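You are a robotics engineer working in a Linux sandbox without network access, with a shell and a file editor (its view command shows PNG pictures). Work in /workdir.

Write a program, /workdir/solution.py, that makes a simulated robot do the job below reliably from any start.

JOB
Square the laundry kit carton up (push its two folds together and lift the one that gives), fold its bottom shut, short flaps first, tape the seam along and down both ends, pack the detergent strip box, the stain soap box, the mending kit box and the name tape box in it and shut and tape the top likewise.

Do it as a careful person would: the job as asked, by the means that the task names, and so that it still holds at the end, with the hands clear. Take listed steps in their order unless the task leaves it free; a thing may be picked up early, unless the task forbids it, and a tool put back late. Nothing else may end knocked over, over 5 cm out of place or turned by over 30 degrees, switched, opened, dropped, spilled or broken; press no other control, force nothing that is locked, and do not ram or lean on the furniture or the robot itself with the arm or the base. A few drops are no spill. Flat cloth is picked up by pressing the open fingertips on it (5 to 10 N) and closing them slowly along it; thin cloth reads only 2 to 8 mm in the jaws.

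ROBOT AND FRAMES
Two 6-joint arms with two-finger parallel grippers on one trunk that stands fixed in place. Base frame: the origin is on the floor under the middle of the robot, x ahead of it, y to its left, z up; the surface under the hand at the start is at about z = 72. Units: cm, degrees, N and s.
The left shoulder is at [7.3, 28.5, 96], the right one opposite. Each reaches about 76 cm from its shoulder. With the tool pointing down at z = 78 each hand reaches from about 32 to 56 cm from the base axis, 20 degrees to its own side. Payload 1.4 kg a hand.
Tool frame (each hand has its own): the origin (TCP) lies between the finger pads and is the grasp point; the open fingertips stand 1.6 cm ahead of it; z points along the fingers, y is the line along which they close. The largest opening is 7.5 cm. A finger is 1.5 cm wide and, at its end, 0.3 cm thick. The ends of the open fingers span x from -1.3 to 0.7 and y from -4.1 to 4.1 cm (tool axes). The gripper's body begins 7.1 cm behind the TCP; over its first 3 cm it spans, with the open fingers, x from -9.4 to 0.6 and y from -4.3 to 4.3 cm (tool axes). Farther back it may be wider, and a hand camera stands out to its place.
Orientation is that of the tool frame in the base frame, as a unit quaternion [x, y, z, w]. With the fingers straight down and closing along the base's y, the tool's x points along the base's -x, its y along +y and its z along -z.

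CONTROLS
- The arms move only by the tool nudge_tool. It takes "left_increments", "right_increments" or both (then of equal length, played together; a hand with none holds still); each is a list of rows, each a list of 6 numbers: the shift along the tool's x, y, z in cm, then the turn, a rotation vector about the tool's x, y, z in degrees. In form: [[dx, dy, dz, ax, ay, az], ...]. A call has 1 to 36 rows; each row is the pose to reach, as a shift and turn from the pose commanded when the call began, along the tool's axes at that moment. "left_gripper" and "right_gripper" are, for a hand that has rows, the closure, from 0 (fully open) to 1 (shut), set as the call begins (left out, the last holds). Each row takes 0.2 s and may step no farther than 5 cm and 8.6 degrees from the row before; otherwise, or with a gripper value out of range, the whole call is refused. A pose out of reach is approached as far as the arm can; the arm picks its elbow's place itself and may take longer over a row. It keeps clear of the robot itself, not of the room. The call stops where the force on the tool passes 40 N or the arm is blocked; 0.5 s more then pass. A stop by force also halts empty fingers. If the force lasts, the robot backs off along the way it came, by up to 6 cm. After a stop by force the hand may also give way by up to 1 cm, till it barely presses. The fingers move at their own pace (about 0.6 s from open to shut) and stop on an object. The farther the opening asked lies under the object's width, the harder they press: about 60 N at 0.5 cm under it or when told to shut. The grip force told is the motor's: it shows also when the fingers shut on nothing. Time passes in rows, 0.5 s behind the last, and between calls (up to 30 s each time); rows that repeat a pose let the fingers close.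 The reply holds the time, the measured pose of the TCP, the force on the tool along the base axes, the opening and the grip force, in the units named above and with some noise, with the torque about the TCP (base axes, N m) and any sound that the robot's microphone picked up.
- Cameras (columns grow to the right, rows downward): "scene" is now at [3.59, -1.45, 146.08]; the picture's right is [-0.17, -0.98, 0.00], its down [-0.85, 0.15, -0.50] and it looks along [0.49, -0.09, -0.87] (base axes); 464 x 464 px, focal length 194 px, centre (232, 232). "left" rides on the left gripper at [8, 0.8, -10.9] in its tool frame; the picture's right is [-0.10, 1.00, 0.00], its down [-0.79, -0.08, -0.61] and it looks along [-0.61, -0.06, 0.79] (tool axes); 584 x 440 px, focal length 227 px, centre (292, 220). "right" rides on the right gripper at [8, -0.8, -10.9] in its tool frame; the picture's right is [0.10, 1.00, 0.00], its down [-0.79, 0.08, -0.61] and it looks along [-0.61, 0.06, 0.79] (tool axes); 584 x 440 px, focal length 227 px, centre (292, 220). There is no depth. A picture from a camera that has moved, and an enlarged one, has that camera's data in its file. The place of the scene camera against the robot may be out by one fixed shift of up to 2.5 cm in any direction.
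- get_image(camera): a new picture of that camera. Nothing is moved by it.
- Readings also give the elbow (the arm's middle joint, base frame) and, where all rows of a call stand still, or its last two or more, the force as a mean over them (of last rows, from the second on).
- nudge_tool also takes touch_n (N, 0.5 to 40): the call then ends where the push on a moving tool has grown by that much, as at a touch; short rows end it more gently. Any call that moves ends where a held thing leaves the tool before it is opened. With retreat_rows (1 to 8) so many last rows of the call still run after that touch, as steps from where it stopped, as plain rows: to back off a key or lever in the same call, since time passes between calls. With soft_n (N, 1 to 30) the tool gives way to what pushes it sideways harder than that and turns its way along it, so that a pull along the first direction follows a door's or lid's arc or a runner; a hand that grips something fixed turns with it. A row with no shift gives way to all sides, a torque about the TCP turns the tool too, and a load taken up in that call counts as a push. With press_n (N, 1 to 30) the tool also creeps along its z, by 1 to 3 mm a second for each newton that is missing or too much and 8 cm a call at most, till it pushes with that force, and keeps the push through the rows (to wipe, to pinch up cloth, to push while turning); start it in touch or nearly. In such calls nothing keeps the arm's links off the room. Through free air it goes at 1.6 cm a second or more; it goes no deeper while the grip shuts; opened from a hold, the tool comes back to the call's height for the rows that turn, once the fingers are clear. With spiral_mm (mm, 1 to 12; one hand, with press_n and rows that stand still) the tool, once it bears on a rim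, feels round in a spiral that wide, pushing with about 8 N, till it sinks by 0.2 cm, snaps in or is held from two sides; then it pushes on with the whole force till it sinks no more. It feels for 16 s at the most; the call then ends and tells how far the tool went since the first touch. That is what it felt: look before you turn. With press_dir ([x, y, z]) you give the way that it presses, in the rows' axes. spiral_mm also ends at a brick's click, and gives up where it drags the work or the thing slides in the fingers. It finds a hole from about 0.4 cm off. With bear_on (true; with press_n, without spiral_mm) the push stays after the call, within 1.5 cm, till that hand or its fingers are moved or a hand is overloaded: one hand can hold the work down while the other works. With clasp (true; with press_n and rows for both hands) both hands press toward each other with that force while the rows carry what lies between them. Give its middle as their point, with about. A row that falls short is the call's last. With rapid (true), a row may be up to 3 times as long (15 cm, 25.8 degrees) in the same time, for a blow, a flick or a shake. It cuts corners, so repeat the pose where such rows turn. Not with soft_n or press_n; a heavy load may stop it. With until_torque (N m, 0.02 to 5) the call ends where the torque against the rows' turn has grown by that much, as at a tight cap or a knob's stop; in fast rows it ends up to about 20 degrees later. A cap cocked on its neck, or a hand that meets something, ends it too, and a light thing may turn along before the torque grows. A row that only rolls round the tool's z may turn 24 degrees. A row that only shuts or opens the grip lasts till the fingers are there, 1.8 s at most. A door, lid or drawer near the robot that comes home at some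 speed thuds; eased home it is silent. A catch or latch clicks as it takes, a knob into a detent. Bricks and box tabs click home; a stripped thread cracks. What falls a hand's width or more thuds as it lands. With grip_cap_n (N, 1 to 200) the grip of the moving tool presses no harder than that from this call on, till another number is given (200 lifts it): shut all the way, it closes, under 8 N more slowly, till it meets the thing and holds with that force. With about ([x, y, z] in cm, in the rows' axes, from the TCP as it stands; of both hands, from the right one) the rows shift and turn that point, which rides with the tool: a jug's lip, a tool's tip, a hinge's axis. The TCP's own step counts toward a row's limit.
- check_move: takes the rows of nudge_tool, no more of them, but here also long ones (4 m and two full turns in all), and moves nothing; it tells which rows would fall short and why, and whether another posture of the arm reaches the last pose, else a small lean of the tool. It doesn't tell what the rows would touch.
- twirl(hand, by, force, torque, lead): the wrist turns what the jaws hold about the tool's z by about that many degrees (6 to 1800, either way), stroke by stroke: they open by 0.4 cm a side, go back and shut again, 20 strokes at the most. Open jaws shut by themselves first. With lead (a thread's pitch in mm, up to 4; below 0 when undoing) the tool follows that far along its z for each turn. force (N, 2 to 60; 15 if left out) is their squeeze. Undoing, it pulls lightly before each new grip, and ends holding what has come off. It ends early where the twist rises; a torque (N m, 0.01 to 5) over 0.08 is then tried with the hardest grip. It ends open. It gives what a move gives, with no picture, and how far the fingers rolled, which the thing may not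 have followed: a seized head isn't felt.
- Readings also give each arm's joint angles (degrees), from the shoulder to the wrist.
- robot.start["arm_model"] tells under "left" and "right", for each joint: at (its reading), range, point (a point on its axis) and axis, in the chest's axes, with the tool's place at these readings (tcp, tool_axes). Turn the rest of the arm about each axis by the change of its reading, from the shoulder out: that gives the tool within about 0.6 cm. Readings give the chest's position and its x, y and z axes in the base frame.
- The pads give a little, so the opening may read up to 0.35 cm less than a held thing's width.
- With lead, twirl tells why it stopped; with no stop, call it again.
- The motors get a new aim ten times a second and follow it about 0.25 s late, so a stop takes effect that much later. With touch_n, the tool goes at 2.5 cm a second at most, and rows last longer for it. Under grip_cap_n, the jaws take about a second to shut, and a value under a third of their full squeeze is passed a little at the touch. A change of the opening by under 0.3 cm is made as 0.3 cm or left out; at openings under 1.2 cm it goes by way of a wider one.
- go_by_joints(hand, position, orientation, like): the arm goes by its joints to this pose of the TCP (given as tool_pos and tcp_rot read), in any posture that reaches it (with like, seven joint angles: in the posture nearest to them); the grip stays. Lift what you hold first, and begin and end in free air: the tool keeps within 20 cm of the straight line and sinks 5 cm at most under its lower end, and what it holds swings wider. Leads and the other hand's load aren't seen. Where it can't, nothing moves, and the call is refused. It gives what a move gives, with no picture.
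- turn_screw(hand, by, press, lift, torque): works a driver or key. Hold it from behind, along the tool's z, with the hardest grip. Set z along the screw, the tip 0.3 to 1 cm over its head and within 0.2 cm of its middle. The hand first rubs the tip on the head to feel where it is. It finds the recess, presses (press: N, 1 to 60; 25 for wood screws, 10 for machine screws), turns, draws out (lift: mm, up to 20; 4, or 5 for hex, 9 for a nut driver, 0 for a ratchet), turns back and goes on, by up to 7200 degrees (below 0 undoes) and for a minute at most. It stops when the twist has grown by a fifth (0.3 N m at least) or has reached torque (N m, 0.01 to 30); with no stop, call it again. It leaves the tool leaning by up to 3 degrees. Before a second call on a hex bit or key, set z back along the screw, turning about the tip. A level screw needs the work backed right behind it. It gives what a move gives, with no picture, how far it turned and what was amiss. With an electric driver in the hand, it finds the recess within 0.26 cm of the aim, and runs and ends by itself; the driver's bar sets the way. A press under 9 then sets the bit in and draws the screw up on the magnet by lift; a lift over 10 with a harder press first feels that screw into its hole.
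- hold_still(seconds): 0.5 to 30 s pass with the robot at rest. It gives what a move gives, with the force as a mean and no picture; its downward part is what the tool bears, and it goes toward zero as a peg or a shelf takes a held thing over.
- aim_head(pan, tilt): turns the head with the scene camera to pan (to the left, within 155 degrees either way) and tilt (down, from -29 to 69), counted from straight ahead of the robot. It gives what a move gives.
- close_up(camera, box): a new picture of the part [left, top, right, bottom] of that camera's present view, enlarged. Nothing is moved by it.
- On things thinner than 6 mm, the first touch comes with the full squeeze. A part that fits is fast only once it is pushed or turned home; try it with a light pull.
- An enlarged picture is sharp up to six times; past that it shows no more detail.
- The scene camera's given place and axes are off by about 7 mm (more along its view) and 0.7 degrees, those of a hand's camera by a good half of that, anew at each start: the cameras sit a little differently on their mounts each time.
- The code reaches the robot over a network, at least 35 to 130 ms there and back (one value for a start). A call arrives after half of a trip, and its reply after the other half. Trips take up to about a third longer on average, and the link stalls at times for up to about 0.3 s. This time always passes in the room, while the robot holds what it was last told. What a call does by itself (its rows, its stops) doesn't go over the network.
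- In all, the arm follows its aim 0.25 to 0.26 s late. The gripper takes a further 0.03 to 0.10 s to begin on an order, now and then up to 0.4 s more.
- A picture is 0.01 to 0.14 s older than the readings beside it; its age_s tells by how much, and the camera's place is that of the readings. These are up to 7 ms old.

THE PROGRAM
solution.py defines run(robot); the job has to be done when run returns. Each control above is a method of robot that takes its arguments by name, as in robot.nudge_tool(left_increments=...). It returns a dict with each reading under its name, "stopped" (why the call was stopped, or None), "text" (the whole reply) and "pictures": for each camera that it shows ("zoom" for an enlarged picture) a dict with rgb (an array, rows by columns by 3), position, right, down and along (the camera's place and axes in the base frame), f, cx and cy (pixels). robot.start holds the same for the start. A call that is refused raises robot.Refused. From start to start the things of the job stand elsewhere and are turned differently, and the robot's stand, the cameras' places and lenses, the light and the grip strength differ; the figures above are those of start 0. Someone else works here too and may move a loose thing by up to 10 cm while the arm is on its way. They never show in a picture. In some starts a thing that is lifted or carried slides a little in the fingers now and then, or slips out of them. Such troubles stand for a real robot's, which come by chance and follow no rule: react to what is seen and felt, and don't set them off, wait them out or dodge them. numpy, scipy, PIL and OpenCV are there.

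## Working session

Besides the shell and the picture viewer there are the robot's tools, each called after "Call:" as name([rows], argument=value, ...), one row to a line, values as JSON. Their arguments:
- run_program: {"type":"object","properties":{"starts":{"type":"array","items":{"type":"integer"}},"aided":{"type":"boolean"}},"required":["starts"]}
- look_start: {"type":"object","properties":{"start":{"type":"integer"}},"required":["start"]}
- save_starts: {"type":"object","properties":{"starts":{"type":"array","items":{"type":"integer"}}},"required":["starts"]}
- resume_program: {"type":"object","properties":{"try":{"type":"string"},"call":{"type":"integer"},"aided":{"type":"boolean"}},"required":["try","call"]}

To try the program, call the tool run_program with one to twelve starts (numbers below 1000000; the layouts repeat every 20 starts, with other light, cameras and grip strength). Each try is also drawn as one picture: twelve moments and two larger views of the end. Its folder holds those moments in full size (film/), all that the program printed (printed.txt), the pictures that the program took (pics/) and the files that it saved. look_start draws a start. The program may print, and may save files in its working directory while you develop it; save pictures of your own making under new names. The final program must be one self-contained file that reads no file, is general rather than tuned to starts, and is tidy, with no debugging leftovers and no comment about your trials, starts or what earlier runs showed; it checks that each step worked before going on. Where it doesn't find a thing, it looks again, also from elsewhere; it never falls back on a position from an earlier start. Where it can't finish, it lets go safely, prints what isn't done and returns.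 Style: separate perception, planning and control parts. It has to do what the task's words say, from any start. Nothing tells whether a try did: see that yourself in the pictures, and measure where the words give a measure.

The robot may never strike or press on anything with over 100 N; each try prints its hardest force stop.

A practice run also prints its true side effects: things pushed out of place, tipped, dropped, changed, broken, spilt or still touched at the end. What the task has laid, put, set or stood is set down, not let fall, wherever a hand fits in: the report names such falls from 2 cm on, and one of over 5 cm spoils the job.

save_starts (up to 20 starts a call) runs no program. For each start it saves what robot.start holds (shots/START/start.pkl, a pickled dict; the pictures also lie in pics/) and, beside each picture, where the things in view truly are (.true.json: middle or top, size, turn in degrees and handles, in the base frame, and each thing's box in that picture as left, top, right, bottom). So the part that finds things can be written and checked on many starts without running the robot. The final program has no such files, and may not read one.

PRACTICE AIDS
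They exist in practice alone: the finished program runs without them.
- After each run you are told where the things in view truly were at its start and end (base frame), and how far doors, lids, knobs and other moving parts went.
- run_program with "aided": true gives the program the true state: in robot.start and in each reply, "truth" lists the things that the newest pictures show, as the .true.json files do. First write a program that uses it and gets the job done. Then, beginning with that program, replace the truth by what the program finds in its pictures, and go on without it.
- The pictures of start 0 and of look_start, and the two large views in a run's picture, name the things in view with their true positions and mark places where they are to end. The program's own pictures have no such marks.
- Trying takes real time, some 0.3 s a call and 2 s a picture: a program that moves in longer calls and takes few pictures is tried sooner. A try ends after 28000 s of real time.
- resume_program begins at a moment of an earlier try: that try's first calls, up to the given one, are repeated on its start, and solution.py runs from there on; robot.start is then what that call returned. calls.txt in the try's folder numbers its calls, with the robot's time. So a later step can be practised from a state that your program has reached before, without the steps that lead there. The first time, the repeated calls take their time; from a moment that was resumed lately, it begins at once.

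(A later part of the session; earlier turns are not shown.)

```bash
cd /workdir; cat lib/f_cell.py lib/dbg.py
```

```text
# ======================================================================================
# The work cell: where things are, looking at them and moving among them
# ======================================================================================

class Cell(Rig):
    """The robot together with what it knows of its surroundings."""

    def __init__(self, robot):
        super().__init__(robot)
        self.board, self.carton, self.gun, self.packets = None, None, None, {}
        self.margin = 4.0
        self.scene_error = np.zeros(6)
        self.lenses = {'scene': View(robot.start['pictures']['scene'])}
        for side, arm in self.arms.items():
            far_off = shifted(arm.pose, 200 * Z)
            own = limbs(arm.balls() + [0, 0, 200, 0])[:3]
            self.lenses[side] = View(robot.start['pictures'][side], own, far_off @ arm.mount)

    # ---- planning

    def loose(self, but=()):
        return [thing for thing in (self.carton, self.gun, *self.packets.values())
                if thing is not None and not any(thing is skipped for skipped in but)]

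    def obstacles(self, but=()):
        return fences(self.board.foot, self.margin) + [
            Cluster(placed(thing.foot, Gun.BALLS)) if isinstance(thing, Gun) else Block(*thing.bounds())
            for thing in self.loose(but)]

    def ranked(self, side, options, way, opening=0.0, but=(), touch=(), avoid=(), load=None):
        arm = self.arms[side]
        return choose(arm.kin, options, way, opening, self.obstacles(but) + list(avoid), touch, arm.load if load is None else load)

    def plan(self, side, options, way, least=-0.5, **limits):
        """The option for which the poses `way(*option)` leave one arm the most room."""
        _, left, choice, _ = self.ranked(side, options, way, **limits)[0]
        if left < least:
            raise Failed(f'the {side} arm has no room for its next move')
        return choice

    def rank_both(self, left, right, opening=0.0, **limits):
        """The room left and the best options for two arms at once; each is given as (options, way)."""
        ranked = [self.ranked(side, *task, opening=opening, **limits) for side, task in (('left', left), ('right', right))]
        return choose_pair([self.left.kin, self.right.kin], ranked, opening)

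    def plan_both(self, left, right, least=-0.5, **limits):
        left, *choices = self.rank_both(left, right, **limits)
        if left < least:
            raise Failed('the arms have no room for their next move')
        return choices

    # ---- moving

    def go(self, side, goal, opening=None, but=(), **options):
        """Take one hand to a pose through free air."""
        arm = self.arms[side]
        width = arm.width if opening is None else max(opening, arm.width)
        for _ in range(3):
            self.settle(side)
            start, end = arm.kin.solve(arm.aim), arm.kin.solve(goal)
            if arm.kin.margin(end) < -3:
                raise Failed(f'the {side} hand cannot reach where it is needed')
            avoid = self.obstacles(but) + [Block(self.board.foot, [60, 60, 0.01]), Cluster(self.other(side).balls())]
            postures, left = route(arm.kin, arm.q if np.isnan(start).any() else start, end, width, avoid, arm.load)
            needed = arm.kin.balls(np.linspace(arm.q, end, 5), width, arm.load)
            if (left < 0.5 or avoid[-1].distance(needed[-1]) < 1) and self.make_way(self.other(side).side, needed):
                continue
            if not self.follow(side, postures, goal, grip=None if opening is None else {side: opening}, **options):
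                return
            self.move(**{side: shifted(arm.pose, 3 * Z)}, speed=8)
        raise Failed(f'the {side} arm is blocked')

    def go_both(self, left, right, opening=None, **options):
        """Take both hands to their poses, together if the straight ways are free."""
        goals = {'left': left, 'right': right}
        for side in goals:
            self.settle(side)
        ways = {side: np.linspace(arm.kin.solve(arm.aim), arm.kin.solve(goals[side]), 24) for side, arm in self.arms.items()}
        balls = {side: arm.kin.balls(ways[side], OPEN, arm.load) for side, arm in self.arms.items()}
        rooms = [room(arm.kin, ways[side], OPEN, self.obstacles(), load=arm.load) for side, arm in self.arms.items()]
        if all(r.min() > min(2.5, r[0] - 0.3, r[-1] - 0.3) for r in rooms + [apart(balls['left'], balls['right']) - 1]):
            n = max(2, int(max(np.abs(way[-1] - way[0]).max() for way in ways.values()) / 5.5) + 2)
            rows = {side: list(arm.kin.forward(np.linspace(ways[side][0], ways[side][-1], n)[1:-1])) + [goals[side]]
                    for side, arm in self.arms.items()}
            grip = None if opening is None else dict.fromkeys(self.arms, opening)
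            if not self.move(**rows, **{'speed': 22, 'spin': 42, 'grip': grip, **options}):
                return
        first = max(self.arms, key=lambda side: apart(balls[side][-1], self.other(side).balls()))
        for side in (first, self.other(first).side):
            self.go(side, goals[side], opening, **options)

    def make_way(self, side, balls, wanted=5.0):
        """Move an idle arm off the space that the other one needs; True if it moved."""
        arm, needed = self.arms[side], Cluster(np.reshape(balls, (-1, 4)))
        if arm.busy or needed.distance(arm.balls()) > wanted - 1:
            return False
        chance = np.random.default_rng(2)
        q = chance.uniform([-60, -45, 50, 10, 55, -60], [60, 30, 135, 78, 125, 60], (1500, 6))
        q[:, 0] += arm.kin.STRAIGHT[0] + 20 * arm.way * -arm.kin.signs[0]
        avoid = self.obstacles() + [Cluster(self.other(side).balls())]
        free = room(arm.kin, q, arm.width, avoid, load=arm.load)
        q, free = q[free > 2], free[free > 2]
        if not len(q):
            return False
        merit = np.minimum(needed.distance(arm.kin.balls(q, arm.width, arm.load)), wanted + 2) + np.minimum(free, 4)
        best = q[np.argmax(merit - 0.02 * np.abs(q - arm.q).sum(1))]
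        return not self.follow(side, route(arm.kin, arm.q, best, arm.width, avoid, arm.load)[0], arm.kin.forward(best))

    # ---- looking

    def view_of(self, camera, picture):
        robot = []
        for side, arm in self.arms.items():
            balls = arm.balls()
            robot += limbs(balls)[:3 if side == camera else None] + ([] if arm.load is None else [balls[-len(arm.load):]])
        if camera == 'scene':
            view = View(picture, robot, corrected(camera_pose(picture), self.scene_error))
        else:
            view = View(picture, robot, self.arms[camera].pose @ self.arms[camera].mount)
            view.posture = self.arms[camera].q
        view.camera = camera
        return view

    def view(self, camera):
        return self.view_of(camera, self.call('get_image', camera=camera)['pictures'][camera])

    def overview(self, points, spare=6.0):
        """The part of the scene camera's picture round some points, enlarged; None if they lie outside it."""
        lens = self.lenses['scene']
        pixels = lens.project(points, corrected(lens.T, self.scene_error))
        low, high = pixels.min(0), pixels.max(0)
        half = min(max((high - low).max() / 2 + spare * lens.scale(points.mean(0)), 45), lens.size.min() / 2)
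        middle = np.clip((low + high) / 2, half, lens.size - half)
        if np.abs(middle - (low + high) / 2).max() > half:
            return None
        box = [int(n) for n in (*(middle - half), *(middle + half))]
        return self.view_of('scene', self.call('close_up', camera='scene', box=box)['pictures']['zoom'])

    def glance(self, shape, spare=6.0):
        """Views of a shape from where the cameras are now."""
        points = shape.corners()
        views = [self.overview(points, spare)]
        for side, arm in self.arms.items():
            lens = self.lenses[side]
            if lens.look_up(lens.clear, lens.project(points, arm.pose @ arm.mount)).mean() > 0.25:
                views.append(self.view(side))
        return [view for view in views if view is not None]

    def vantage(self, side, points, unlike=(), avoid=(), **where):
        """A pose from which a hand sees the points, near its present one and unlike the given postures."""
        arm = self.arms[side]
        q, merit = vantages(arm.kin, arm.mount, self.lenses[side], points, self.obstacles() + list(avoid), **where)
        if not len(q):
            return None
        merit -= 0.004 * np.abs(q - arm.q).sum(1)
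        for taken in unlike:
            merit -= 4 * np.exp(-np.sum(((q - taken) / [22, 30, 30, 30, 22, 45]) ** 2, 1))
        return arm.kin.forward(q[np.argmax(merit)])

    def look_from(self, side, points, **where):
        other = self.other(side)
        T = self.vantage(side, points, avoid=[Cluster(other.balls() + [0, 0, 0, 1])], **where)
        if T is None:
            self.make_way(other.side, np.column_stack([points + 15 * Z, np.full(len(points), 10)]))
            T = self.vantage(side, points, avoid=[Cluster(other.balls())], **where)
        if T is not None:
            self.go(side, T, OPEN if self.arms[side].load is None else None, hold=2)
        return self.view(side)

    def back_off(self, shape, elsewhere=False):
        """Take both hands to where they see a shape and do not hide it from the scene camera."""
        T, half = shape.bounds()
        points, eye = apply(T, CORNERS * (half + [2, 2, 0])), self.lenses['scene'].T[:3, 3]
        sight = Cluster(np.array([[*(T[:3, 3] * (1 - s) + eye * s), 9 * (1 - s)] for s in np.linspace(0.15, 0.8, 8)]))
        goals, avoid = {}, [sight]
        for side in ('right', 'left'):
            arm = self.arms[side]
            goal = self.vantage(side, points, [arm.q] * elsewhere, avoid, near=30, far=52, steep=45)
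            goals[side] = arm.aim if goal is None else goal
            avoid.append(Cluster(arm.kin.balls(arm.kin.solve(goals[side]), OPEN) + [0, 0, 0, 1]))
        self.go_both(**goals, opening=OPEN, hold=2)

    def watch(self, shape, elsewhere=False):
        self.back_off(shape, elsewhere)
        return self.glance(shape, 10)

    def patch(self, x, y, half_x, half_y, height=0.0):
        """Points over a part of the board."""
        return apply(self.board.foot, [[x + i * half_x, y + j * half_y, height] for i in (-1, 0, 1) for j in (-1, 0, 1)])

    def find_carton(self, expected, span=5.0, turn=12.0, **doubts):
        """Look at the carton, from more places if need be, and fit it; returns the views."""
        self.carton, views = expected, []
        for attempt in range(3):
            views += self.watch(expected, elsewhere=attempt > 0)
            found, rating = fitted(expected, views, span + 5 * attempt, turn + 15 * attempt, self.loose([expected]), **doubts)
            if rating > 0.5:
                self.carton = found
                return views
        raise Failed('the carton is not seen as it should be')

    def find_stance(self, stances):
        """Find the carton in one of several stances, the first of which is expected."""
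        self.carton, views = stances[0], []
        for attempt in range(3):
            views += self.watch(stances[0], elsewhere=attempt > 0)
            fits = []
            for stance in stances:
                fits.append(fitted(stance, views, 9 + 4 * attempt, 20 + 20 * attempt, self.loose([stances[0]])))
                if fits[0][1] > 0.7:
                    break
            found, rating = max(fits, key=lambda fit: fit[1])
            if rating > 0.5:
                self.carton = found
                return
        raise Failed('the carton is not seen as it should be')

    # ---- the first survey

    def survey(self):
        """Find the board and the things on it, and calibrate the arms and cameras on them."""
        views = [self.view_of(camera, picture) for camera, picture in self.robot.start['pictures'].items()]
        carton = search(Carton(36, -12, 70, 'lying', spread=2), views, (22, 16), 50, 3, 2.5)[0]
        carton = search(carton, views, 4, 8, 1.5, 2)[0]
        board = search(Board(carton['x'], carton['y'], carton['yaw'] - 90), views, (8, 0), 24, 2, 2, [carton])[0]
        self.board, self.carton = board, Carton(carton['x'], carton['y'], carton['yaw'], 'stilts')
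        self.gun = Gun(*apply(board.foot, [3, -33, 0])[:2], board['yaw'])
        views = []
        for side, places in (('right', ((0, 0, 14, 20), (0, 0, 12, 18), (0, 6, 14, 18), (0, -8, 14, 16), (0, -26, 15, 18))),
                             ('left', ((0, 0, 14, 20), (0, 0, 12, 18), (0, -3, 14, 18), (0, 12, 14, 16), (2, 30, 16, 16)))):
            for place in places:
                if side == 'right' and not views:
                    self.make_way('left', np.column_stack([self.patch(-6, -6, 8, 10, 25), np.full(9, 8)]))
                taken = [view.posture for view in views if view.camera == side]
                views.append(self.look_from(side, self.patch(*place), unlike=taken, near=28, far=48))
        self.board, self.carton = self.calibrate(board, carton, views)
        self.margin = 0.0
        self.back_off(self.carton)
        self.calibrate_scene()
        self.gun = None
        views.append(self.view('scene'))
        self.gun = self.find(Gun(*apply(self.board.foot, [3, -30, 0])[:2], self.board['yaw']), 'right', (12, 14), 45, views)
        for name in Packet.KINDS:
            guess = Packet(*apply(self.board.foot, [3, 30, 0])[:2], self.board['yaw'], name)
            self.packets[name] = self.find(guess, 'left', (22, 18), 90, views[-3:])

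    def find(self, guess, side, span, turn, views):
        """Find a thing in some views or, failing that, in fresh ones of one hand."""
        others = [thing for thing in self.loose() if thing.COLOURS != guess.COLOURS]
        found, best = guess, 0.0
        for attempt in range(4):
            fit, rating = fitted(guess, views, span, turn, others)
            if rating > best:
                found, best = fit, rating
            if best > 0.5 or (attempt and best > 0.35):
                return found
            wide = guess.foot @ pose(p=[0, 0, 1]), np.append(np.broadcast_to(span, 2) * 0.7, 1)
            points = apply(wide[0], CORNERS * wide[1]) if attempt % 2 or best < 0.2 else found.corners()
            taken = [view.posture for view in views if view.camera == side]
            views = views[-2:] + [self.look_from(side, points, unlike=taken, near=24, far=44)]
        raise Failed(f'the {getattr(guess, "name", "tape gun")} is not found')

    def calibrate(self, board, carton, views):
        """Fit the joints' offsets, the cameras' mounts, the board and the carton to many views at once."""
        place = dict(x=5, y=5, yaw=8)
        spreads = np.tile([1.2, 1.5, 1.5, 3, 2, 2, 0.25, 0.25, 0.25, 0.3, 0.3, 0.3], 2)
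        for _ in range(2):
            carton = search(carton, views, 12, 20, 2, 2)[0]
        board = search(board, views, (6, 8), 10, 1.5, 2, [carton])[0]
        for slack, reaches in ((4, (24, 20, 16, 12, 9, 6, 4)), (1, (12, 8, 6, 4, 3)), (1, (5, 3, 2, 2))):
            if slack == 1:
                board = search(board, views, (0, 20), 0, 0.5, 0.5, [carton])[0]
            for view in views:
                points, axes, _ = self.arms[view.camera].kin.chain(view.posture)
                view.coupling = np.zeros((6, 24))
                own = view.coupling[:, :12] if view.camera == 'left' else view.coupling[:, 12:]
                own[:3, :6], own[3:, :6] = np.radians(np.cross(axes, view.T[:3, 3] - points)).T, axes.T
                own[:3, 6:9] = own[3:, 9:] = view.T[:3, :3]
                view.doubt = np.array([0.1, 0.1, 0.1, 0.25, 0.25, 0.25]) * slack
            (board, carton), common, _ = refine([board, carton], [place, place], views, reaches, common=spreads)
            for arm, own in zip((self.left, self.right), common.reshape(2, 12)):
                arm.calibrate(own[:6], pose(spun(own[9:]), own[6:9]))
                for view in views:
                    if view.camera == arm.side:
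                        view.posture = view.posture + own[:6]
                        view.T = arm.kin.forward(view.posture) @ arm.mount
            spreads = spreads * 0.4
        for view in views:
            view.doubt = View.DOUBT
        return board, carton

    def calibrate_scene(self):
        """Find how far the scene camera is off, from where it sees the board and the flat carton."""
        view = self.overview(self.carton.corners(), 25)
        seen = search(search(self.carton, [view], 6, 4, 1.2, 1.5)[0], [view], 1.2, 2, 0.4, 0.8)[0]
        guess = np.append(self.carton.foot[:3, 3] - seen.foot[:3, 3], [0, 0, 0])
        view.doubt = np.array([1.5, 1.5, 1.5, 0.7, 0.7, 0.7])
        self.scene_error = refine([self.board, self.carton], [{}, {}], [view], (10, 8, 6, 4, 3, 2), errors=guess)[2][0]


# ---- development aids (not part of the final program)
import pickle, time
np.set_printoptions(precision=2, suppress=True, linewidth=170)
_call, _play = Rig.call, Rig.play
Rig.n = 0; Rig.VERBOSE = False
def call(self, name, **kw):
    self.n += 1
    r = _call(self, name, **kw)
    self.truth = {t['name'].replace('laundry kit carton', 'c'): t for t in r.get('truth') or []} or getattr(self, 'truth', {})
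    return r
def play(self, rows, grip, options):
    for side, way in rows.items():
        k = self.arms[side].kin; q = k.solve(np.array(way)); m = k.margin(q)
        if m.min() < 1.1: print('!! limit', side, q[m.argmin()].round())
    why = _play(self, rows, grip, options)
    if self.VERBOSE or (why and 'touch_n' not in options):
        s = f"#{self.n}"
        for side in rows:
            a = self.arms[side]
            F = inv(getattr(self, 'ref', np.eye(4))); pt = getattr(self, 'point', {}).get(side, TIP); f = lambda v: ','.join(f'{x:.1f}' for x in v)
            s += f" {side[0].upper()} p={f(apply(F @ a.pose, pt))} c={f(apply(F @ a.aim, pt))} F={','.join(f'{x:.0f}' for x in F[:3, :3] @ a.force)}" + (f" w={a.width}" if a.width > .1 else '')
        s += ''.join(f" {n.split()[1][0].upper()}{n.split()[2][0]}={t['now']:.0f}" for n, t in sorted(self.truth.items()) if 'now' in t and (n == 'c left wall' and abs(t['now'] - 90) > 3 or n.endswith('flap') and abs(t['now'] - self.__dict__.setdefault('was', {}).get(n, 0)) > 3 and not self.was.update({n: t['now']})))
        C = true_frame(self) if getattr(self, 'body', 0) else None
        if C is not None and self.body == 2: s += f" C={f(apply(F, C[:3, 3])[:2])}/{wrapped(heading(F[:3, :3] @ C[:3, 1]), 180):.0f}" + (f" tilt={math.degrees(math.acos(min(1, abs(C[2, 0])))):.0f}" if abs(C[2, 0]) < .999 else '')
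        elif C is not None: s += f" C={f(C[:3, 3])} top={f(C[:3, 0])} tilt={math.degrees(math.asin(np.clip(C[2, 0], -1, 1))):.0f} seam={wrapped(heading(C[:3, 1]), 180):.0f}/{math.degrees(math.asin(np.clip(C[2, 1], -1, 1))):.0f}"
        print(s, self.reply.get('heard', ''), ('STOP ' + why[8:70]) if why else '')
    return why
Rig.call, Rig.play = call, play
_view_of = Cell.view_of
def view_of(self, camera, picture):
    v = _view_of(self, camera, picture); v.n = self.n
    name = f'v{self.n:03d}{camera[0]}'
    cv2.imwrite(name + '.png', v.rgb[..., ::-1])
    pickle.dump(dict(pic={k: x for k, x in picture.items() if k != 'rgb'}, T=v.T, clear=np.packbits(v.clear), cam=camera, truth=getattr(self, 'truth', {}), board=self.board and self.board.values,
                     carton=self.carton and (self.carton.values, self.carton.stance), posture=getattr(v, 'posture', None), tag=getattr(self, 'tag', '')), open(name + '.pkl', 'wb'))
    return v
Cell.view_of = view_of
SKIP = ('robot', 'lenses', 'reply', 'saved')
def flat(o):
    if isinstance(o, (Shape, Arm, Kinematics)): return ('obj', type(o).__name__, flat(o.__dict__))
    if isinstance(o, dict): return {k: flat(v) for k, v in o.items()}
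    return o
def unflat(o):
    if isinstance(o, tuple) and len(o) == 3 and isinstance(o[0], str) and o[0] == 'obj':
        x = object.__new__(globals()[o[1]]); x.__dict__.update(unflat(o[2])); return x
    if isinstance(o, dict): return {k: unflat(v) for k, v in o.items()}
    return o
def mark(self, tag=''):
    self.saved = getattr(self, 'saved', {})
    self.saved[self.n] = pickle.dumps(flat({k: v for k, v in self.__dict__.items() if k not in SKIP + ('left', 'right')}))
    pickle.dump(self.saved, open('state.pkl', 'wb'))
def resumed(cls, robot):
    import glob, os
    best = []
    for f in [f for f in sorted(glob.glob('/workdir/runs/*/state.pkl'))[::-1] if int(f.split('/')[3].split('_')[0]) >= 75][:200]:
        for n, b in pickle.load(open(f, 'rb')).items():
            arms = pickle.loads(b)['arms']
            best.append((round(sum(np.abs(a[2]['q'] - a[2]['offsets'] - np.array(robot.start[s + '_joint angles'])[Kinematics.USED]).sum() for s, a in arms.items()), 1), len(best), os.path.dirname(f), n))
    miss, _, d, n = min(best); print('resumed', d[-11:], n, miss)
    class R: start = pickle.load(open(f'/workdir/shots/1/start.pkl', 'rb'))
    g = cls(R); g.robot = robot; g.saved = pickle.load(open(d + '/state.pkl', 'rb'))
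    g.__dict__.update(unflat(pickle.loads(g.saved[n]))); g.left, g.right = g.arms['left'], g.arms['right']
    for a in g.arms.values(): a.kin.range[2, 0] = Kinematics.STRETCHED + a.offsets[2]; a.__dict__.setdefault('astray', False)
    if 'left_tool_pos' in robot.start: g.reply = robot.start
    return g
Cell.mark = mark
def true_frame(g):
    loc = {'front': [0, 0, -7.67], 'back': [0, 0, 7.67], 'left': [0, 11.15, 0], 'right': [0, -11.15, 0]}
    a, b = [], []
    for n, t in g.truth.items():
        w = n.split()
        if n == 'c': a.append(loc['front']); b.append(t['centre'])
        elif w[0] == 'c' and w[-1] == 'wall': a.append(loc[w[1]]); b.append(t['centre'])
        elif w[0] == 'c' and w[-1] == 'flap':
            h = (5.05 if w[1] in ('front', 'back') else 4.65) * (1 if w[2] == 'top' else -1)
            a.append(np.add(loc[w[1]], [h, 0, 0])); b.append(t['pivot'])
    if len(a) < 3 or abs(g.truth.get('c left wall', {'now': 90})['now'] - 90) > 20: return None
    a, b = np.array(a, float), np.array(b, float)
    R = Rotation.align_vectors(b - b.mean(0), a - a.mean(0))[0].as_matrix()
    return pose(R, b.mean(0) - R @ a.mean(0))
def show(g, tag=''):
    C = true_frame(g); s = f"#{g.n} t={g.reply['t']:.0f} {tag}"
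    if C is not None:
        s += f" true{C[:3, 3].round(1)} seam{wrapped(heading(C[:3, 1]), 180):.0f} top{C[:3, 0].round(2)}"
    for n, t in sorted(g.truth.items()):
        w = n.split()
        if 'now' in t and (n in ('c left wall', 'c right wall') or (w[-1] == 'flap' and abs(t['now']) > 1.5)): s += f" {w[1][0].upper()}{w[2][0]}={t['now']:.0f}"
    if g.carton: s += f" | {g.carton.frame[:3, 3].round(1)} {wrapped(g.carton['yaw'], 180):.0f} " + ' '.join(f'{k}={v:.0f}' for k, v in list(g.carton.values.items())[3:] if abs(v) > 1.5 and v != 90)
    print(s)
Cell.show = show
_fitted = fitted
def fitted(shape, views, *a, **k):
    r = _fitted(shape, views, *a, **k)
    if r[1] < 0.62 or Rig.VERBOSE: print('  fit', getattr(shape, 'name', type(shape).__name__)[:6], round(r[1], 2), len(views))
    return r
_ranked, _choose_pair = Cell.ranked, choose_pair
def plan(self, side, options, way, least=-0.5, **limits):
    _, left, choice, _ = self.ranked(side, options, way, **limits)[0]
    if left < 1 or Rig.VERBOSE: print('  plan', way.__qualname__.split('.')[1], side, round(left, 1), choice)
    if left < least: raise Failed(f'the {side} arm has no room for its next move')
    return choice
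def choose_pair(*a, **k):
    r = _choose_pair(*a, **k)
    if r[0] < 1 or Rig.VERBOSE: print('  pair', round(r[0], 1), r[1:])
    return r
Cell.plan = plan
def steps(g, *names):
    for name in names:
        try: (getattr(g, name) if isinstance(name, str) else name)()
        except Failed as e: print('FAILED', e); g.show(); return False
        g.show(name if isinstance(name, str) else ''); g.mark()
    return True
_move = Rig.move
Rig.SPLIT = False
def move(self, left=None, right=None, **k):
    n = max(len(w) if isinstance(w, list) else 1 for w in (left, right))
    if not Rig.SPLIT or n == 1 or k.get('spin') == 42: return _move(self, left, right, **k)
    for i in range(n):
        why = _move(self, *(w[min(i, len(w) - 1)] if isinstance(w, list) else w for w in (left, right)), **{**k, 'hold': k.get('hold', 0) * (i == n - 1)})
        if why: return why
Rig.move = move
```

```bash
cd /workdir; cat lib/g_square.py lib/h_turn.py
```

```text
# ======================================================================================
# Skills
# ======================================================================================

LYING_X = 39.0
WORK_PLACE = np.array([36.5, -9.0])


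class Squaring(Cell):
    """Opening the flat carton into a square tube."""
    FACE = np.array([-0.3, 0.95, -0.6])

    def square_up(self):
        for attempt in range(7):
            if self.carton['spread'] < 60 and not self.raise_fold(26 + 2 * min(attempt, 3)):
                self.find_tube(self.carton, 10, 15)
                continue
            self.overfold(min(10 + 7 * attempt, 30))
            if self.carton['spread'] > 86 - attempt:
                return
        raise Failed('the carton is not squared up')

    def floor_wall(self):
        """A frame under the wall that the tube lies on, x along the tube and y to the left."""
        return self.carton.foot @ pose(rot(Z, -90), [7.5 * cos(self.carton['spread']), 0, 0])

    def find_tube(self, expected, span, turn):
        self.carton = expected
        floor = self.floor_wall()[:3, 3]
        views = self.watch(expected)
        tubes = [self.tube_on(floor, expected['yaw'], spread) for spread in (2, 20, 40, 60, 76, 90, 104)]
        tubes = [search(tube, views, (span, 4), turn, 1.6)[0] for tube in tubes]
        best = max(tubes, key=lambda tube: quality(tube, views, 0.8))
        best = scan(fitted(best, views, 2, 4)[0], 'spread', best['spread'] + np.arange(-8, 9, 2), views)
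        self.carton, rating = fitted(best.changed(spread=max(best['spread'], 2)), views, 1, 2, spread=4)
        if rating < 0.5:
            self.find_carton(best, spread=10)

    @staticmethod
    def tube_on(floor, yaw, spread):
        x, y, _ = floor - rot(Z, yaw) @ X * 7.5 * cos(spread)
        return Carton(x, y, yaw, 'lying', spread=spread)

    def raise_fold(self, push):
        """Push the folds together and lift the right one till the walls stand; False if it did not give."""
        B, yaw, spread = self.floor_wall(), self.carton['yaw'], self.carton['spread']
        inward, standing = B[:3, 1], self.tube_on(B[:3, 3], yaw, 90)
        ahead, aside, _ = apply(inv(B), self.board.foot[:3, 3])
        outward, drift = np.clip((LYING_X - B[0, 3]) / B[0, 0], 0, max(0.0, ahead + 7)), min(0.0, aside + 1.5)
        first = spread if spread > 9 else 0.0

        def left(turn, lean, angle=0.0, y=11.3, z=0.0, force=0.0, down=0.0):
            T = B @ tip_at(rot(X, -np.interp(angle, (35, 85), (13, 33))) @ tool_down(turn, lean), [0, y, z])
            return self.left.kin.straining(T, -force * inward - down * Z)

        def right(turn, lean, angle=0.0, radius=15.3, z=0.0, force=0.0):
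            R = rot(X, 12 - 0.05 * angle) @ tool_down(turn, lean + 0.1 * angle)
            T = B @ tip_at(R, [0, -11 - radius * cos(angle), z + radius * sin(angle)])
            return self.right.kin.straining(T, force * inward)

        def give_up():
            self.move(*([shifted(arm.pose, up * Z + 1.5 * arm.way * inward) for up in (0.5, 7)] for arm in self.arms.values()), speed=8)
            return False

        l = self.plan('left', variants((0, 12), (10, 0, 20, 30)), lambda *c: [left(*c, 85), left(*c, 85, 12.3, 5)],
                      but=self.loose(), touch=[Block(*standing.bounds())], least=-1.5)
        r = self.plan('right', variants((0, -12, -25), (15, 8, 0, -6)), lambda *c: [right(*c, 0, 16.5), right(*c), right(*c, 90, 14)],
                      but=[self.carton], least=-1.5)
        finger = np.vstack([placed(left(*l, angle, 13), hand_balls(0)) for angle in (0, 85)])
        if any(Block(*packet.bounds()).distance(finger) < 0.3 for packet in self.packets.values()):
            self.go('left', shifted(left(*l, 0, 10.8), 7 * Z), 0.0)
            self.move(left=[left(*l, 0, y, z) for y, z in ((10.8, 1.7), (13, 1.4), (16, 1.2), (12.3, 3))], speed=5)
        self.go_both(left(*l, first, 12.3, 5), right(*r, first, 16.8, 5), 0.0)
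        self.servo(left(*l, first, 12.3, 2), right(*r, first, 16.8, 0 if first else 2), tries=2, speed=8)
        floors = [0.0, 0.0]
        for i, arm in enumerate((self.left,) if first else (self.left, self.right)):
            self.move(**{arm.side: shifted(arm.aim, -4 * Z)}, speed=2, touch_n=8)
            floors[i] = max(arm.tip[2] - BOARD_Z, -0.8)
        zl, zr = floors
        if max(floors) > 1.0:
            return give_up()
        self.move(left(*l, first, 12.3, zl, 0, 2), right(*r, first, 16.5, zr + 0.2), speed=3, hold=1)
        self.move(left(*l, first, 11.3, zl, 3, 3), right(*r, first, 15.3, zr + 0.3, 3), speed=3, hold=1)
        squeezes = (10, 0.3, 2, 0), (10, 0.3, 2, outward), (push, 0.3, 4, 0), (push, 2.7, 4, 0)
        for force, lift, down, slide in () if first else squeezes:
            B = B @ pose(p=slide * X)
            self.carton = self.tube_on(B[:3, 3], yaw, 2)
            stopped = self.move(left(*l, 0, 11.3, zl, force, down), right(*r, 0, 15.3, zr + lift, force), speed=4 if lift < 1 else 2, hold=1)
            if stopped or min(self.left.force @ inward, -self.right.force @ inward) < 0.5 * force:
                return give_up()
        arc = [step for step in ((18, 15.2, 14), (28, 15, 10), (40, 14.7, 7), (55, 14.4, 4), (70, 14.1, 2), (85, 13.5, 1)) if step[0] > first]
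        if self.move([left(*l, angle, 11.3, zl + 0.003 * angle, max(force, 2), 2) for angle, _, force in arc],
                     [right(*r, angle, radius, zr + 0.2, force) for angle, radius, force in arc], speed=5):
            return give_up()
        self.move([left(*l, 85, 11.3 + y, zl + 0.7, 3) for y in (0, drift)], [shifted(self.right.aim, y * inward) for y in (0, drift)], speed=4)
        self.carton = self.tube_on(apply(B, [0, drift, 0]), yaw, 85)
        self.left.busy = True
        return True

    def overfold(self, seconds, angle=146):
        """Lean the walls past the square, so that they spring back to it."""
        B = self.floor_wall()

        def right(yaw, lean, tilt, a, radius=14.3):
            R = rot(X, -tilt) @ tool_down(yaw, lean)
            return B @ tip_at(R, [0, -10.8 - radius * cos(a), radius * sin(a)], self.FACE)

        r = self.plan('right', variants((0, 15, -15), (28, 20, 36, 12), (25, 18, 10)),
                      lambda *c: [right(*c, a) for a in (70, 102, angle)], but=self.loose(), least=-1.5)
        if self.left.busy:
            self.left.busy = False
            self.move(right=right(*r, 102, 14.6), speed=4, spin=20)
            self.move(left=[shifted(self.left.aim, apply(B, v) - B[:3, 3]) for v in ([0, 3, 3], [0, 18, 13])], speed=10)
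        else:
            self.go('right', right(*r, 62, 19), 0.0)
            self.move(right=[right(*r, 72, 14.8), right(*r, 102, 14.6)], speed=6)
        self.make_way('left', self.right.kin.balls(self.right.kin.solve(np.array([right(*r, a) for a in (110, angle)]))), 4)
        self.move(right=[right(*r, a) for a in (112, 125)], speed=5)
        self.move(right=[right(*r, a) for a in (138, angle + 8)], speed=2.5, touch_n=10)
        self.wait(seconds)
        self.move(right=[right(*r, a, 14.5) for a in (125, 110, 95, 85)] + [right(*r[:2], 10, 70, 17)], speed=6)
        self.move(right=shifted(self.right.aim, 5 * Z - 4 * B[:3, 1]))
        self.find_tube(self.tube_on(B[:3, 3], self.carton['yaw'], 90), 8, 10)


class Pinch:
    """One of two fingertips that carry the carton between them.

    `stages` lists the carton's motion so far and the hand's turn (a rotation vector), which it follows in part."""

    def __init__(self, arm, point, normal, stages, height):
        self.arm, self.point, self.normal, self.stages, self.height = arm, point, normal, stages, height
        self.toward = heading(-stages[len(stages) // 2][0][:3, :3] @ normal)
        self.azimuth = heading(point - [*arm.kin.base, 0])

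    def pose(self, yaw, lean, veer, share, stage=0, out=0.0, up=0.0, force=0.0):
        motion, turn = self.stages[stage]
        normal = motion[:3, :3] @ self.normal
        R = spun(share * turn * Z) @ spun(turn * (1, 1, 0)) @ leant(self.azimuth + yaw, lean, self.toward + veer)
        T = tip_at(R, apply(motion, self.point) + normal * (bulge(R, -normal, self.height) + out) + up * Z)
        return self.arm.kin.straining(T, -force * normal) if force else T

    def task(self, leans, veers, shares):
        options, last = [], len(self.stages) - 1
        for cost, choice in variants((0, 30, -30, 60, -60, 90, -90), leans, veers, shares):
            off = [apply(self.pose(*choice, k), TIP) - apply(self.stages[k][0], self.point) for k in (0, last)]
            options.append((0.5 * cost + 2.5 * max(0.0, np.linalg.norm(off, axis=1).max() - 0.9), choice))
        return options, lambda *c: [self.pose(*c, 0, 3, 5), *(self.pose(*c, k) for k in range(0, last + 1, 2)), self.pose(*c, last, 3, 5)]


HANGING = 35.0  # the tube's tilt when it hangs from a hinge of its roof


class Turning(Squaring):
    """Moving the carton about, standing it up and turning it over."""

    def clearance(self, carton):
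        """How far a carton would be from the other things, the platform and from overhanging the board."""
        T, half = carton.bounds()
        grid = np.array(list(itertools.product(np.linspace(-1, 1, 7), np.linspace(-1, 1, 7), (-0.95, -0.3, 0.4, 1))))
        balls = np.column_stack([apply(T, grid * half), np.zeros(len(grid))])
        over = np.abs(apply(inv(self.board.foot), balls[:, :3])[:, 0]).max() - 16.5
        return min(4.0 - over, *(obstacle.distance(balls) for obstacle in [PLATFORM, *self.obstacles([self.carton])]))

    def work_place(self):
        """Where the carton is worked on: within reach of both arms, with room to spin it."""
        def merit(place):
            spinning = min(self.clearance(Carton(*place, yaw, 'stilts')) for yaw in range(0, 180, 30))
            return min(spinning, 3.0) - 0.12 * np.linalg.norm((place - WORK_PLACE) * (2, 1))

        return max((apply(self.board.foot, [x, y, 0])[:2] for x in np.linspace(-3, 3, 5) for y in np.linspace(-10, 10, 9)), key=merit)

    def leftward(self, point):
        """The direction in which two hands best face each other across a point."""
        return unit(unit([*(self.left.kin.base - point[:2]), 0]) - unit([*(self.right.kin.base - point[:2]), 0]))

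    def plan_carry(self, points, stages, height, *options):
        """The room left, and both hands' pinches with their choices, for taking two opposite points through stages."""
        normal = unit(points[0] - points[1])
        way = 1 if (stages[len(stages) // 2][0][:3, :3] @ normal) @ self.leftward(points.mean(0)) > 0 else -1
        pinches = [Pinch(arm, point, sign * normal, stages, height)
                   for arm, point, sign in zip(self.arms.values(), points[::way], (way, -way))]
        left, *choices = self.rank_both(*(pinch.task(*options) for pinch in pinches), but=[self.carton])
        return left, pinches, choices

    def carry(self, pinches, choices, squeeze):
        """Close two fingertips on the carton, take it through their stages and let go."""
        def poses(*where):
            return [pinch.pose(*choice, *where) for pinch, choice in zip(pinches, choices)]

        last = len(pinches[0].stages) - 1
        self.go_both(*poses(0, 3, 5), 0.0)
        self.move(*poses(0, 2.5), speed=10)
        self.servo(*poses(0, 0.8), tries=1, speed=6)
        self.move(*poses(0, 0, 0, squeeze), speed=4, hold=1)
        ways = zip(*(poses(k, 0, 0, squeeze) for k in range(1, last + 1)))
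        if self.move(*map(list, ways), speed=6, spin=22, hold=2):
            away = unit(self.left.tip - self.right.tip)
            self.move(*([shifted(arm.pose, 3 * arm.way * away + up * Z) for up in (0, 5)] for arm in self.arms.values()), speed=8)
        else:
            self.move(*poses(last, 1.5), speed=4)
            self.move(*poses(last, 3, 5), speed=12)

    def plan_shift(self, start, goal):
        """The best plan for carrying the standing carton from start to goal."""
        turn, plans = goal['yaw'] - start['yaw'], []
        stages = [(level(*(start.foot[:2, 3] * (1 - s) + goal.foot[:2, 3] * s), start['yaw'] + turn * s, BOARD_Z + up) @ inv(start.foot),
                   Z * turn * (s - 0.5)) for s, up in zip((0, 0.02, 0.25, 0.5, 0.75, 0.98, 1), (0, 0.7, 0.7, 0.7, 0.7, 0.7, 0))]
        rise = start.bounds()[1][2] * 2 - start.rim
        for axis in (0, 1):
            normal = start.foot[:3, axis]
            if abs(stages[3][0][:3, :3] @ normal @ self.leftward(goal.foot[:3, 3])) > 0.45:
                points = start.foot[:3, 3] + (start.rim - 3) * Z + np.outer((1, -1), normal * HALF[axis])
                plans.append(self.plan_carry(points, stages, 3 + rise, (38, 28, 50), (0, 30, -30), (0.6, 0.9, 0.3)))
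        return max(plans, key=lambda plan: plan[0], default=(-99, None, None))

    def shift_to(self, x, y, yaw, within=(2.5, 9.0)):
        """Carry the standing carton to a place, stage by stage; `yaw` less the present one is the whole turn."""
        for _ in range(6):
            start = self.carton
            turn = yaw - start['yaw']
            if math.dist((x, y), (start['x'], start['y'])) < within[0] and abs(turn) < within[1]:
                return
            whole = 1 / math.ceil(max(abs(turn), 1) / 100)
            for share in (whole, 0.7 * whole, 0.45 * whole):
                step = start.changed(x=x, y=y, yaw=start['yaw'] + share * turn)
                left, pinches, choices = self.plan_shift(start, step)
                if left > 0:
                    break
            else:
                raise Failed('the hands cannot shift the carton')
            self.carry(pinches, choices, 5.0)
            self.find_carton(step, 5, 20)
        raise Failed('the carton does not get to its place')

    def plan_tipping(self, toward, place, turn, pinch, reach, height, roll=56.0):
        """A plan for tipping the carton toward a heading so that it ends at a place, turned a little.

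        It tips about the foot edge `reach` ahead of its middle; `pinch` is how far ahead of that middle and how high
        the short walls are held, and `height` how high its middle stands."""
        start = level(self.carton['x'], self.carton['y'], toward, BOARD_Z)
        edge, middle, stages = np.array([reach, 0, 0]), np.array([0, 0, height]), []
        down = level(*place, toward + turn, BOARD_Z) @ pose(p=[-height, 0, 0])
        landing = apply(down, rot(Y, roll) @ (middle - edge))
        for angle, s, up in ((0, 0, 0), (0.15 * roll, 0.1, 0.6), (0.4 * roll, 0.3, 1), (0.7 * roll, 0.6, 1), (roll, 1, 1),
                             (roll, 1, -0.2), (0.7 * roll + 27, 1, -0.3), (0.35 * roll + 58, 1, -0.3), (90, 1, -0.1)):
            R = rot(Z, toward + turn * s) @ rot(Y, angle)
            foot = down[:3, 3] if s == 1 else apply(start, middle) * (1 - s) + landing * s - R @ (middle - edge)
            motion = pose(R, [*foot[:2], BOARD_Z + up]) @ pose(p=-edge) @ inv(start)
            stages.append((motion, R[:, 1] * (min(angle, roll) - roll / 2) + Z * turn * (s - 0.5)))
        points = apply(start, [[pinch[0], side * HALF[0], pinch[1]] for side in (1, -1)])
        return self.plan_carry(points, stages, 12, (55, 45, 65, 35), (0, 20, -20, 40, -40), (0.6,))

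    def turn_over(self, place):
        """Tip the carton from its stilts onto a long wall, and on to its shut end."""
        lower, upper = dict.fromkeys(Carton.LOWER, 90), dict.fromkeys(Carton.UPPER, 90)
        for _ in range(5):
            if self.carton.stance == 'upright':
                return
            if self.carton.stance == 'stilts':
                self.shift_to(*place, self.carton['yaw'] + wrapped(heading(self.leftward(place)) - self.carton['yaw'], 180), (5, 15))
                ways, tipping = (self.carton['yaw'] - 90, self.carton['yaw'] + 90), ((-5, 14), HALF[1], WALL + FLAP)
            else:
                ways, tipping = (self.carton['yaw'] - 90,), ((-3.2, 12), WALL + PLY, HALF[1])
            turn = np.clip(wrapped(heading(self.leftward(place)) - self.carton['yaw'], 180), -20, 20)
            plans = {toward: self.plan_tipping(toward, place, turn, *tipping) for toward in ways}
            toward = max(plans, key=lambda toward: plans[toward][0])
            print('  tip', {round(k): round(v[0], 1) for k, v in plans.items()})
            if plans[toward][0] < -0.5:
                raise Failed('the hands cannot tip the carton')
            self.carry(*plans[toward][1:], 8.0)
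            yaw = toward + turn + 90
            stances = [Carton(*place, yaw, 'lying', **upper), Carton(*place, yaw, 'upright', **lower), Carton(*place, yaw, 'stilts', **upper)]
            self.find_stance(stances[self.carton.stance == 'lying':] + stances[:self.carton.stance == 'lying'])

    def raising(self, place, toward):
        """The poses of the lying tube's middle as it is lifted by its near end, swung round and pivoted upright."""
        lying, reach = self.carton, WALL + FLAP

        def tilted(edge, yaw, tilt, up=0.0):
            return level(*edge, yaw, BOARD_Z + up) @ pose(rot(Y, tilt)) @ pose(p=[-reach, 0, HALF[1]])

        yaw, edge = lying['yaw'] - 90, place - HALF[1] * rot(Z, toward)[:2, 0]
        start = tilted(lying.foot[:2, 3] + reach * rot(Z, yaw)[:2, 0], yaw, 0)
        hanging, stages = tilted(edge, toward, HANGING, 1.5), [start]
        for s, tilt, up in ((0, 16, 0), (0, HANGING, 1.5), (0.33, HANGING, 1.5), (0.67, HANGING, 1.5)):
            T = tilted((0, 0), yaw + wrapped(toward - yaw) * s, tilt, up)
            T[:2, 3] = start[:2, 3] * (1 - s) + hanging[:2, 3] * s
            stages.append(T)
        return stages + [hanging] + [tilted(edge, toward, tilt) for tilt in np.linspace(HANGING, 90, 7)]

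    def stand_up(self, place):
        """Take the lying tube by the roof's near flap, let it hang, and pivot it upright on its far end."""
        lying, plans = self.carton, []
        stages = {toward: self.raising(place, toward) for toward in (-80, -72, -90, 70, 80)}
        hull = np.array(list(itertools.product(np.linspace(-1, 1, 9), np.linspace(-1, 1, 5), (-1, 1)))) * [WALL + FLAP, *HALF]
        hulls = {toward: np.column_stack([np.vstack([apply(T, hull) for T in way]), np.zeros(len(way) * len(hull))])
                 for toward, way in stages.items()}
        free = {toward: min(obstacle.distance(balls) for obstacle in [PLATFORM, *self.obstacles([lying])]) for toward, balls in hulls.items()}

        def way(along, veer, roll, bend, toward):
            z, y = rot(Z, veer) @ X, Z * roll
            grip = pose(np.column_stack([np.cross(y, z), y, z]), [-WALL - FLAP + 2.4, along, HALF[1] - PLY])
            start, bends = stages[toward][0], [bend, bend - 6] + [24] * 5 + [22, 20, 17, 14, 11, 8]
            bent = start @ shifted(turned(grip, Y, bend, grip[:3, 3]), 0.8 * Z)
            held = [T @ turned(grip, Y, angle, [-WALL, 0, HALF[1]]) for T, angle in zip(stages[toward], bends)]
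            return [shifted(bent, -4.5 * start[:3, 0] + 3.5 * Z), bent, *held, shifted(held[-1], 4 * Z)]

        for side, arm in self.arms.items():
            options = variants(np.array([3, 0, 5.5, -3]) * arm.way, np.array([35, 50, 20, 62, 0]) * -arm.way, (1, -1), (30, 37, 44), stages)
            options = [(0.5 * cost + 0.03 * choice[3] + max(0.0, 2 - free[choice[4]]), choice) for cost, choice in options]
            plans.append((*self.ranked(side, options, way, 5.0, but=[lying])[0][:3], side))
        _, left, choice, side = max(plans, key=lambda plan: plan[0])
        print('  stand', side, round(left, 1), np.array(choice), round(free[choice[4]], 1))
        if left < -0.5:
            raise Failed('no hand can stand the carton up')
        arm, poses = self.arms[side], way(*choice)
        self.make_way(self.other(side).side, np.vstack([*arm.kin.balls(arm.kin.solve(np.array(poses)), OPEN), hulls[choice[4]][::3]]))
        self.go(side, poses[0], 5.0)
        self.move(**{side: [shifted(poses[1], -2.5 * stages[choice[4]][0][:3, 0]), poses[1]]}, speed=8)
        self.move(**{side: poses[2]}, speed=3, grip={side: 0.0}, hold=2)
        self.move(**{side: poses[3:8]}, speed=8, spin=25, hold=3)
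        self.move(**{side: shifted(poses[8], -2.5 * Z)}, speed=1.5, touch_n=4)
        low = np.clip(arm.aim[2, 3] - poses[8][2, 3], -2.5, 1.0) - 0.15
        self.move(**{side: [shifted(T, low * Z * k) for T, k in zip(poses[9:-1], (1, 1, 0.9, 0.7, 0.4, 0))]}, speed=5)
        self.move(**{side: shifted(arm.aim, -2 * Z)}, speed=2, touch_n=4)
        self.move(**{side: arm.aim}, grip={side: 4.0}, hold=3)
        self.move(**{side: shifted(arm.aim, 7 * Z)}, speed=10)
        self.find_carton(Carton(*place, choice[4] - 90, 'stilts'), 6, 20, spread=6)
```

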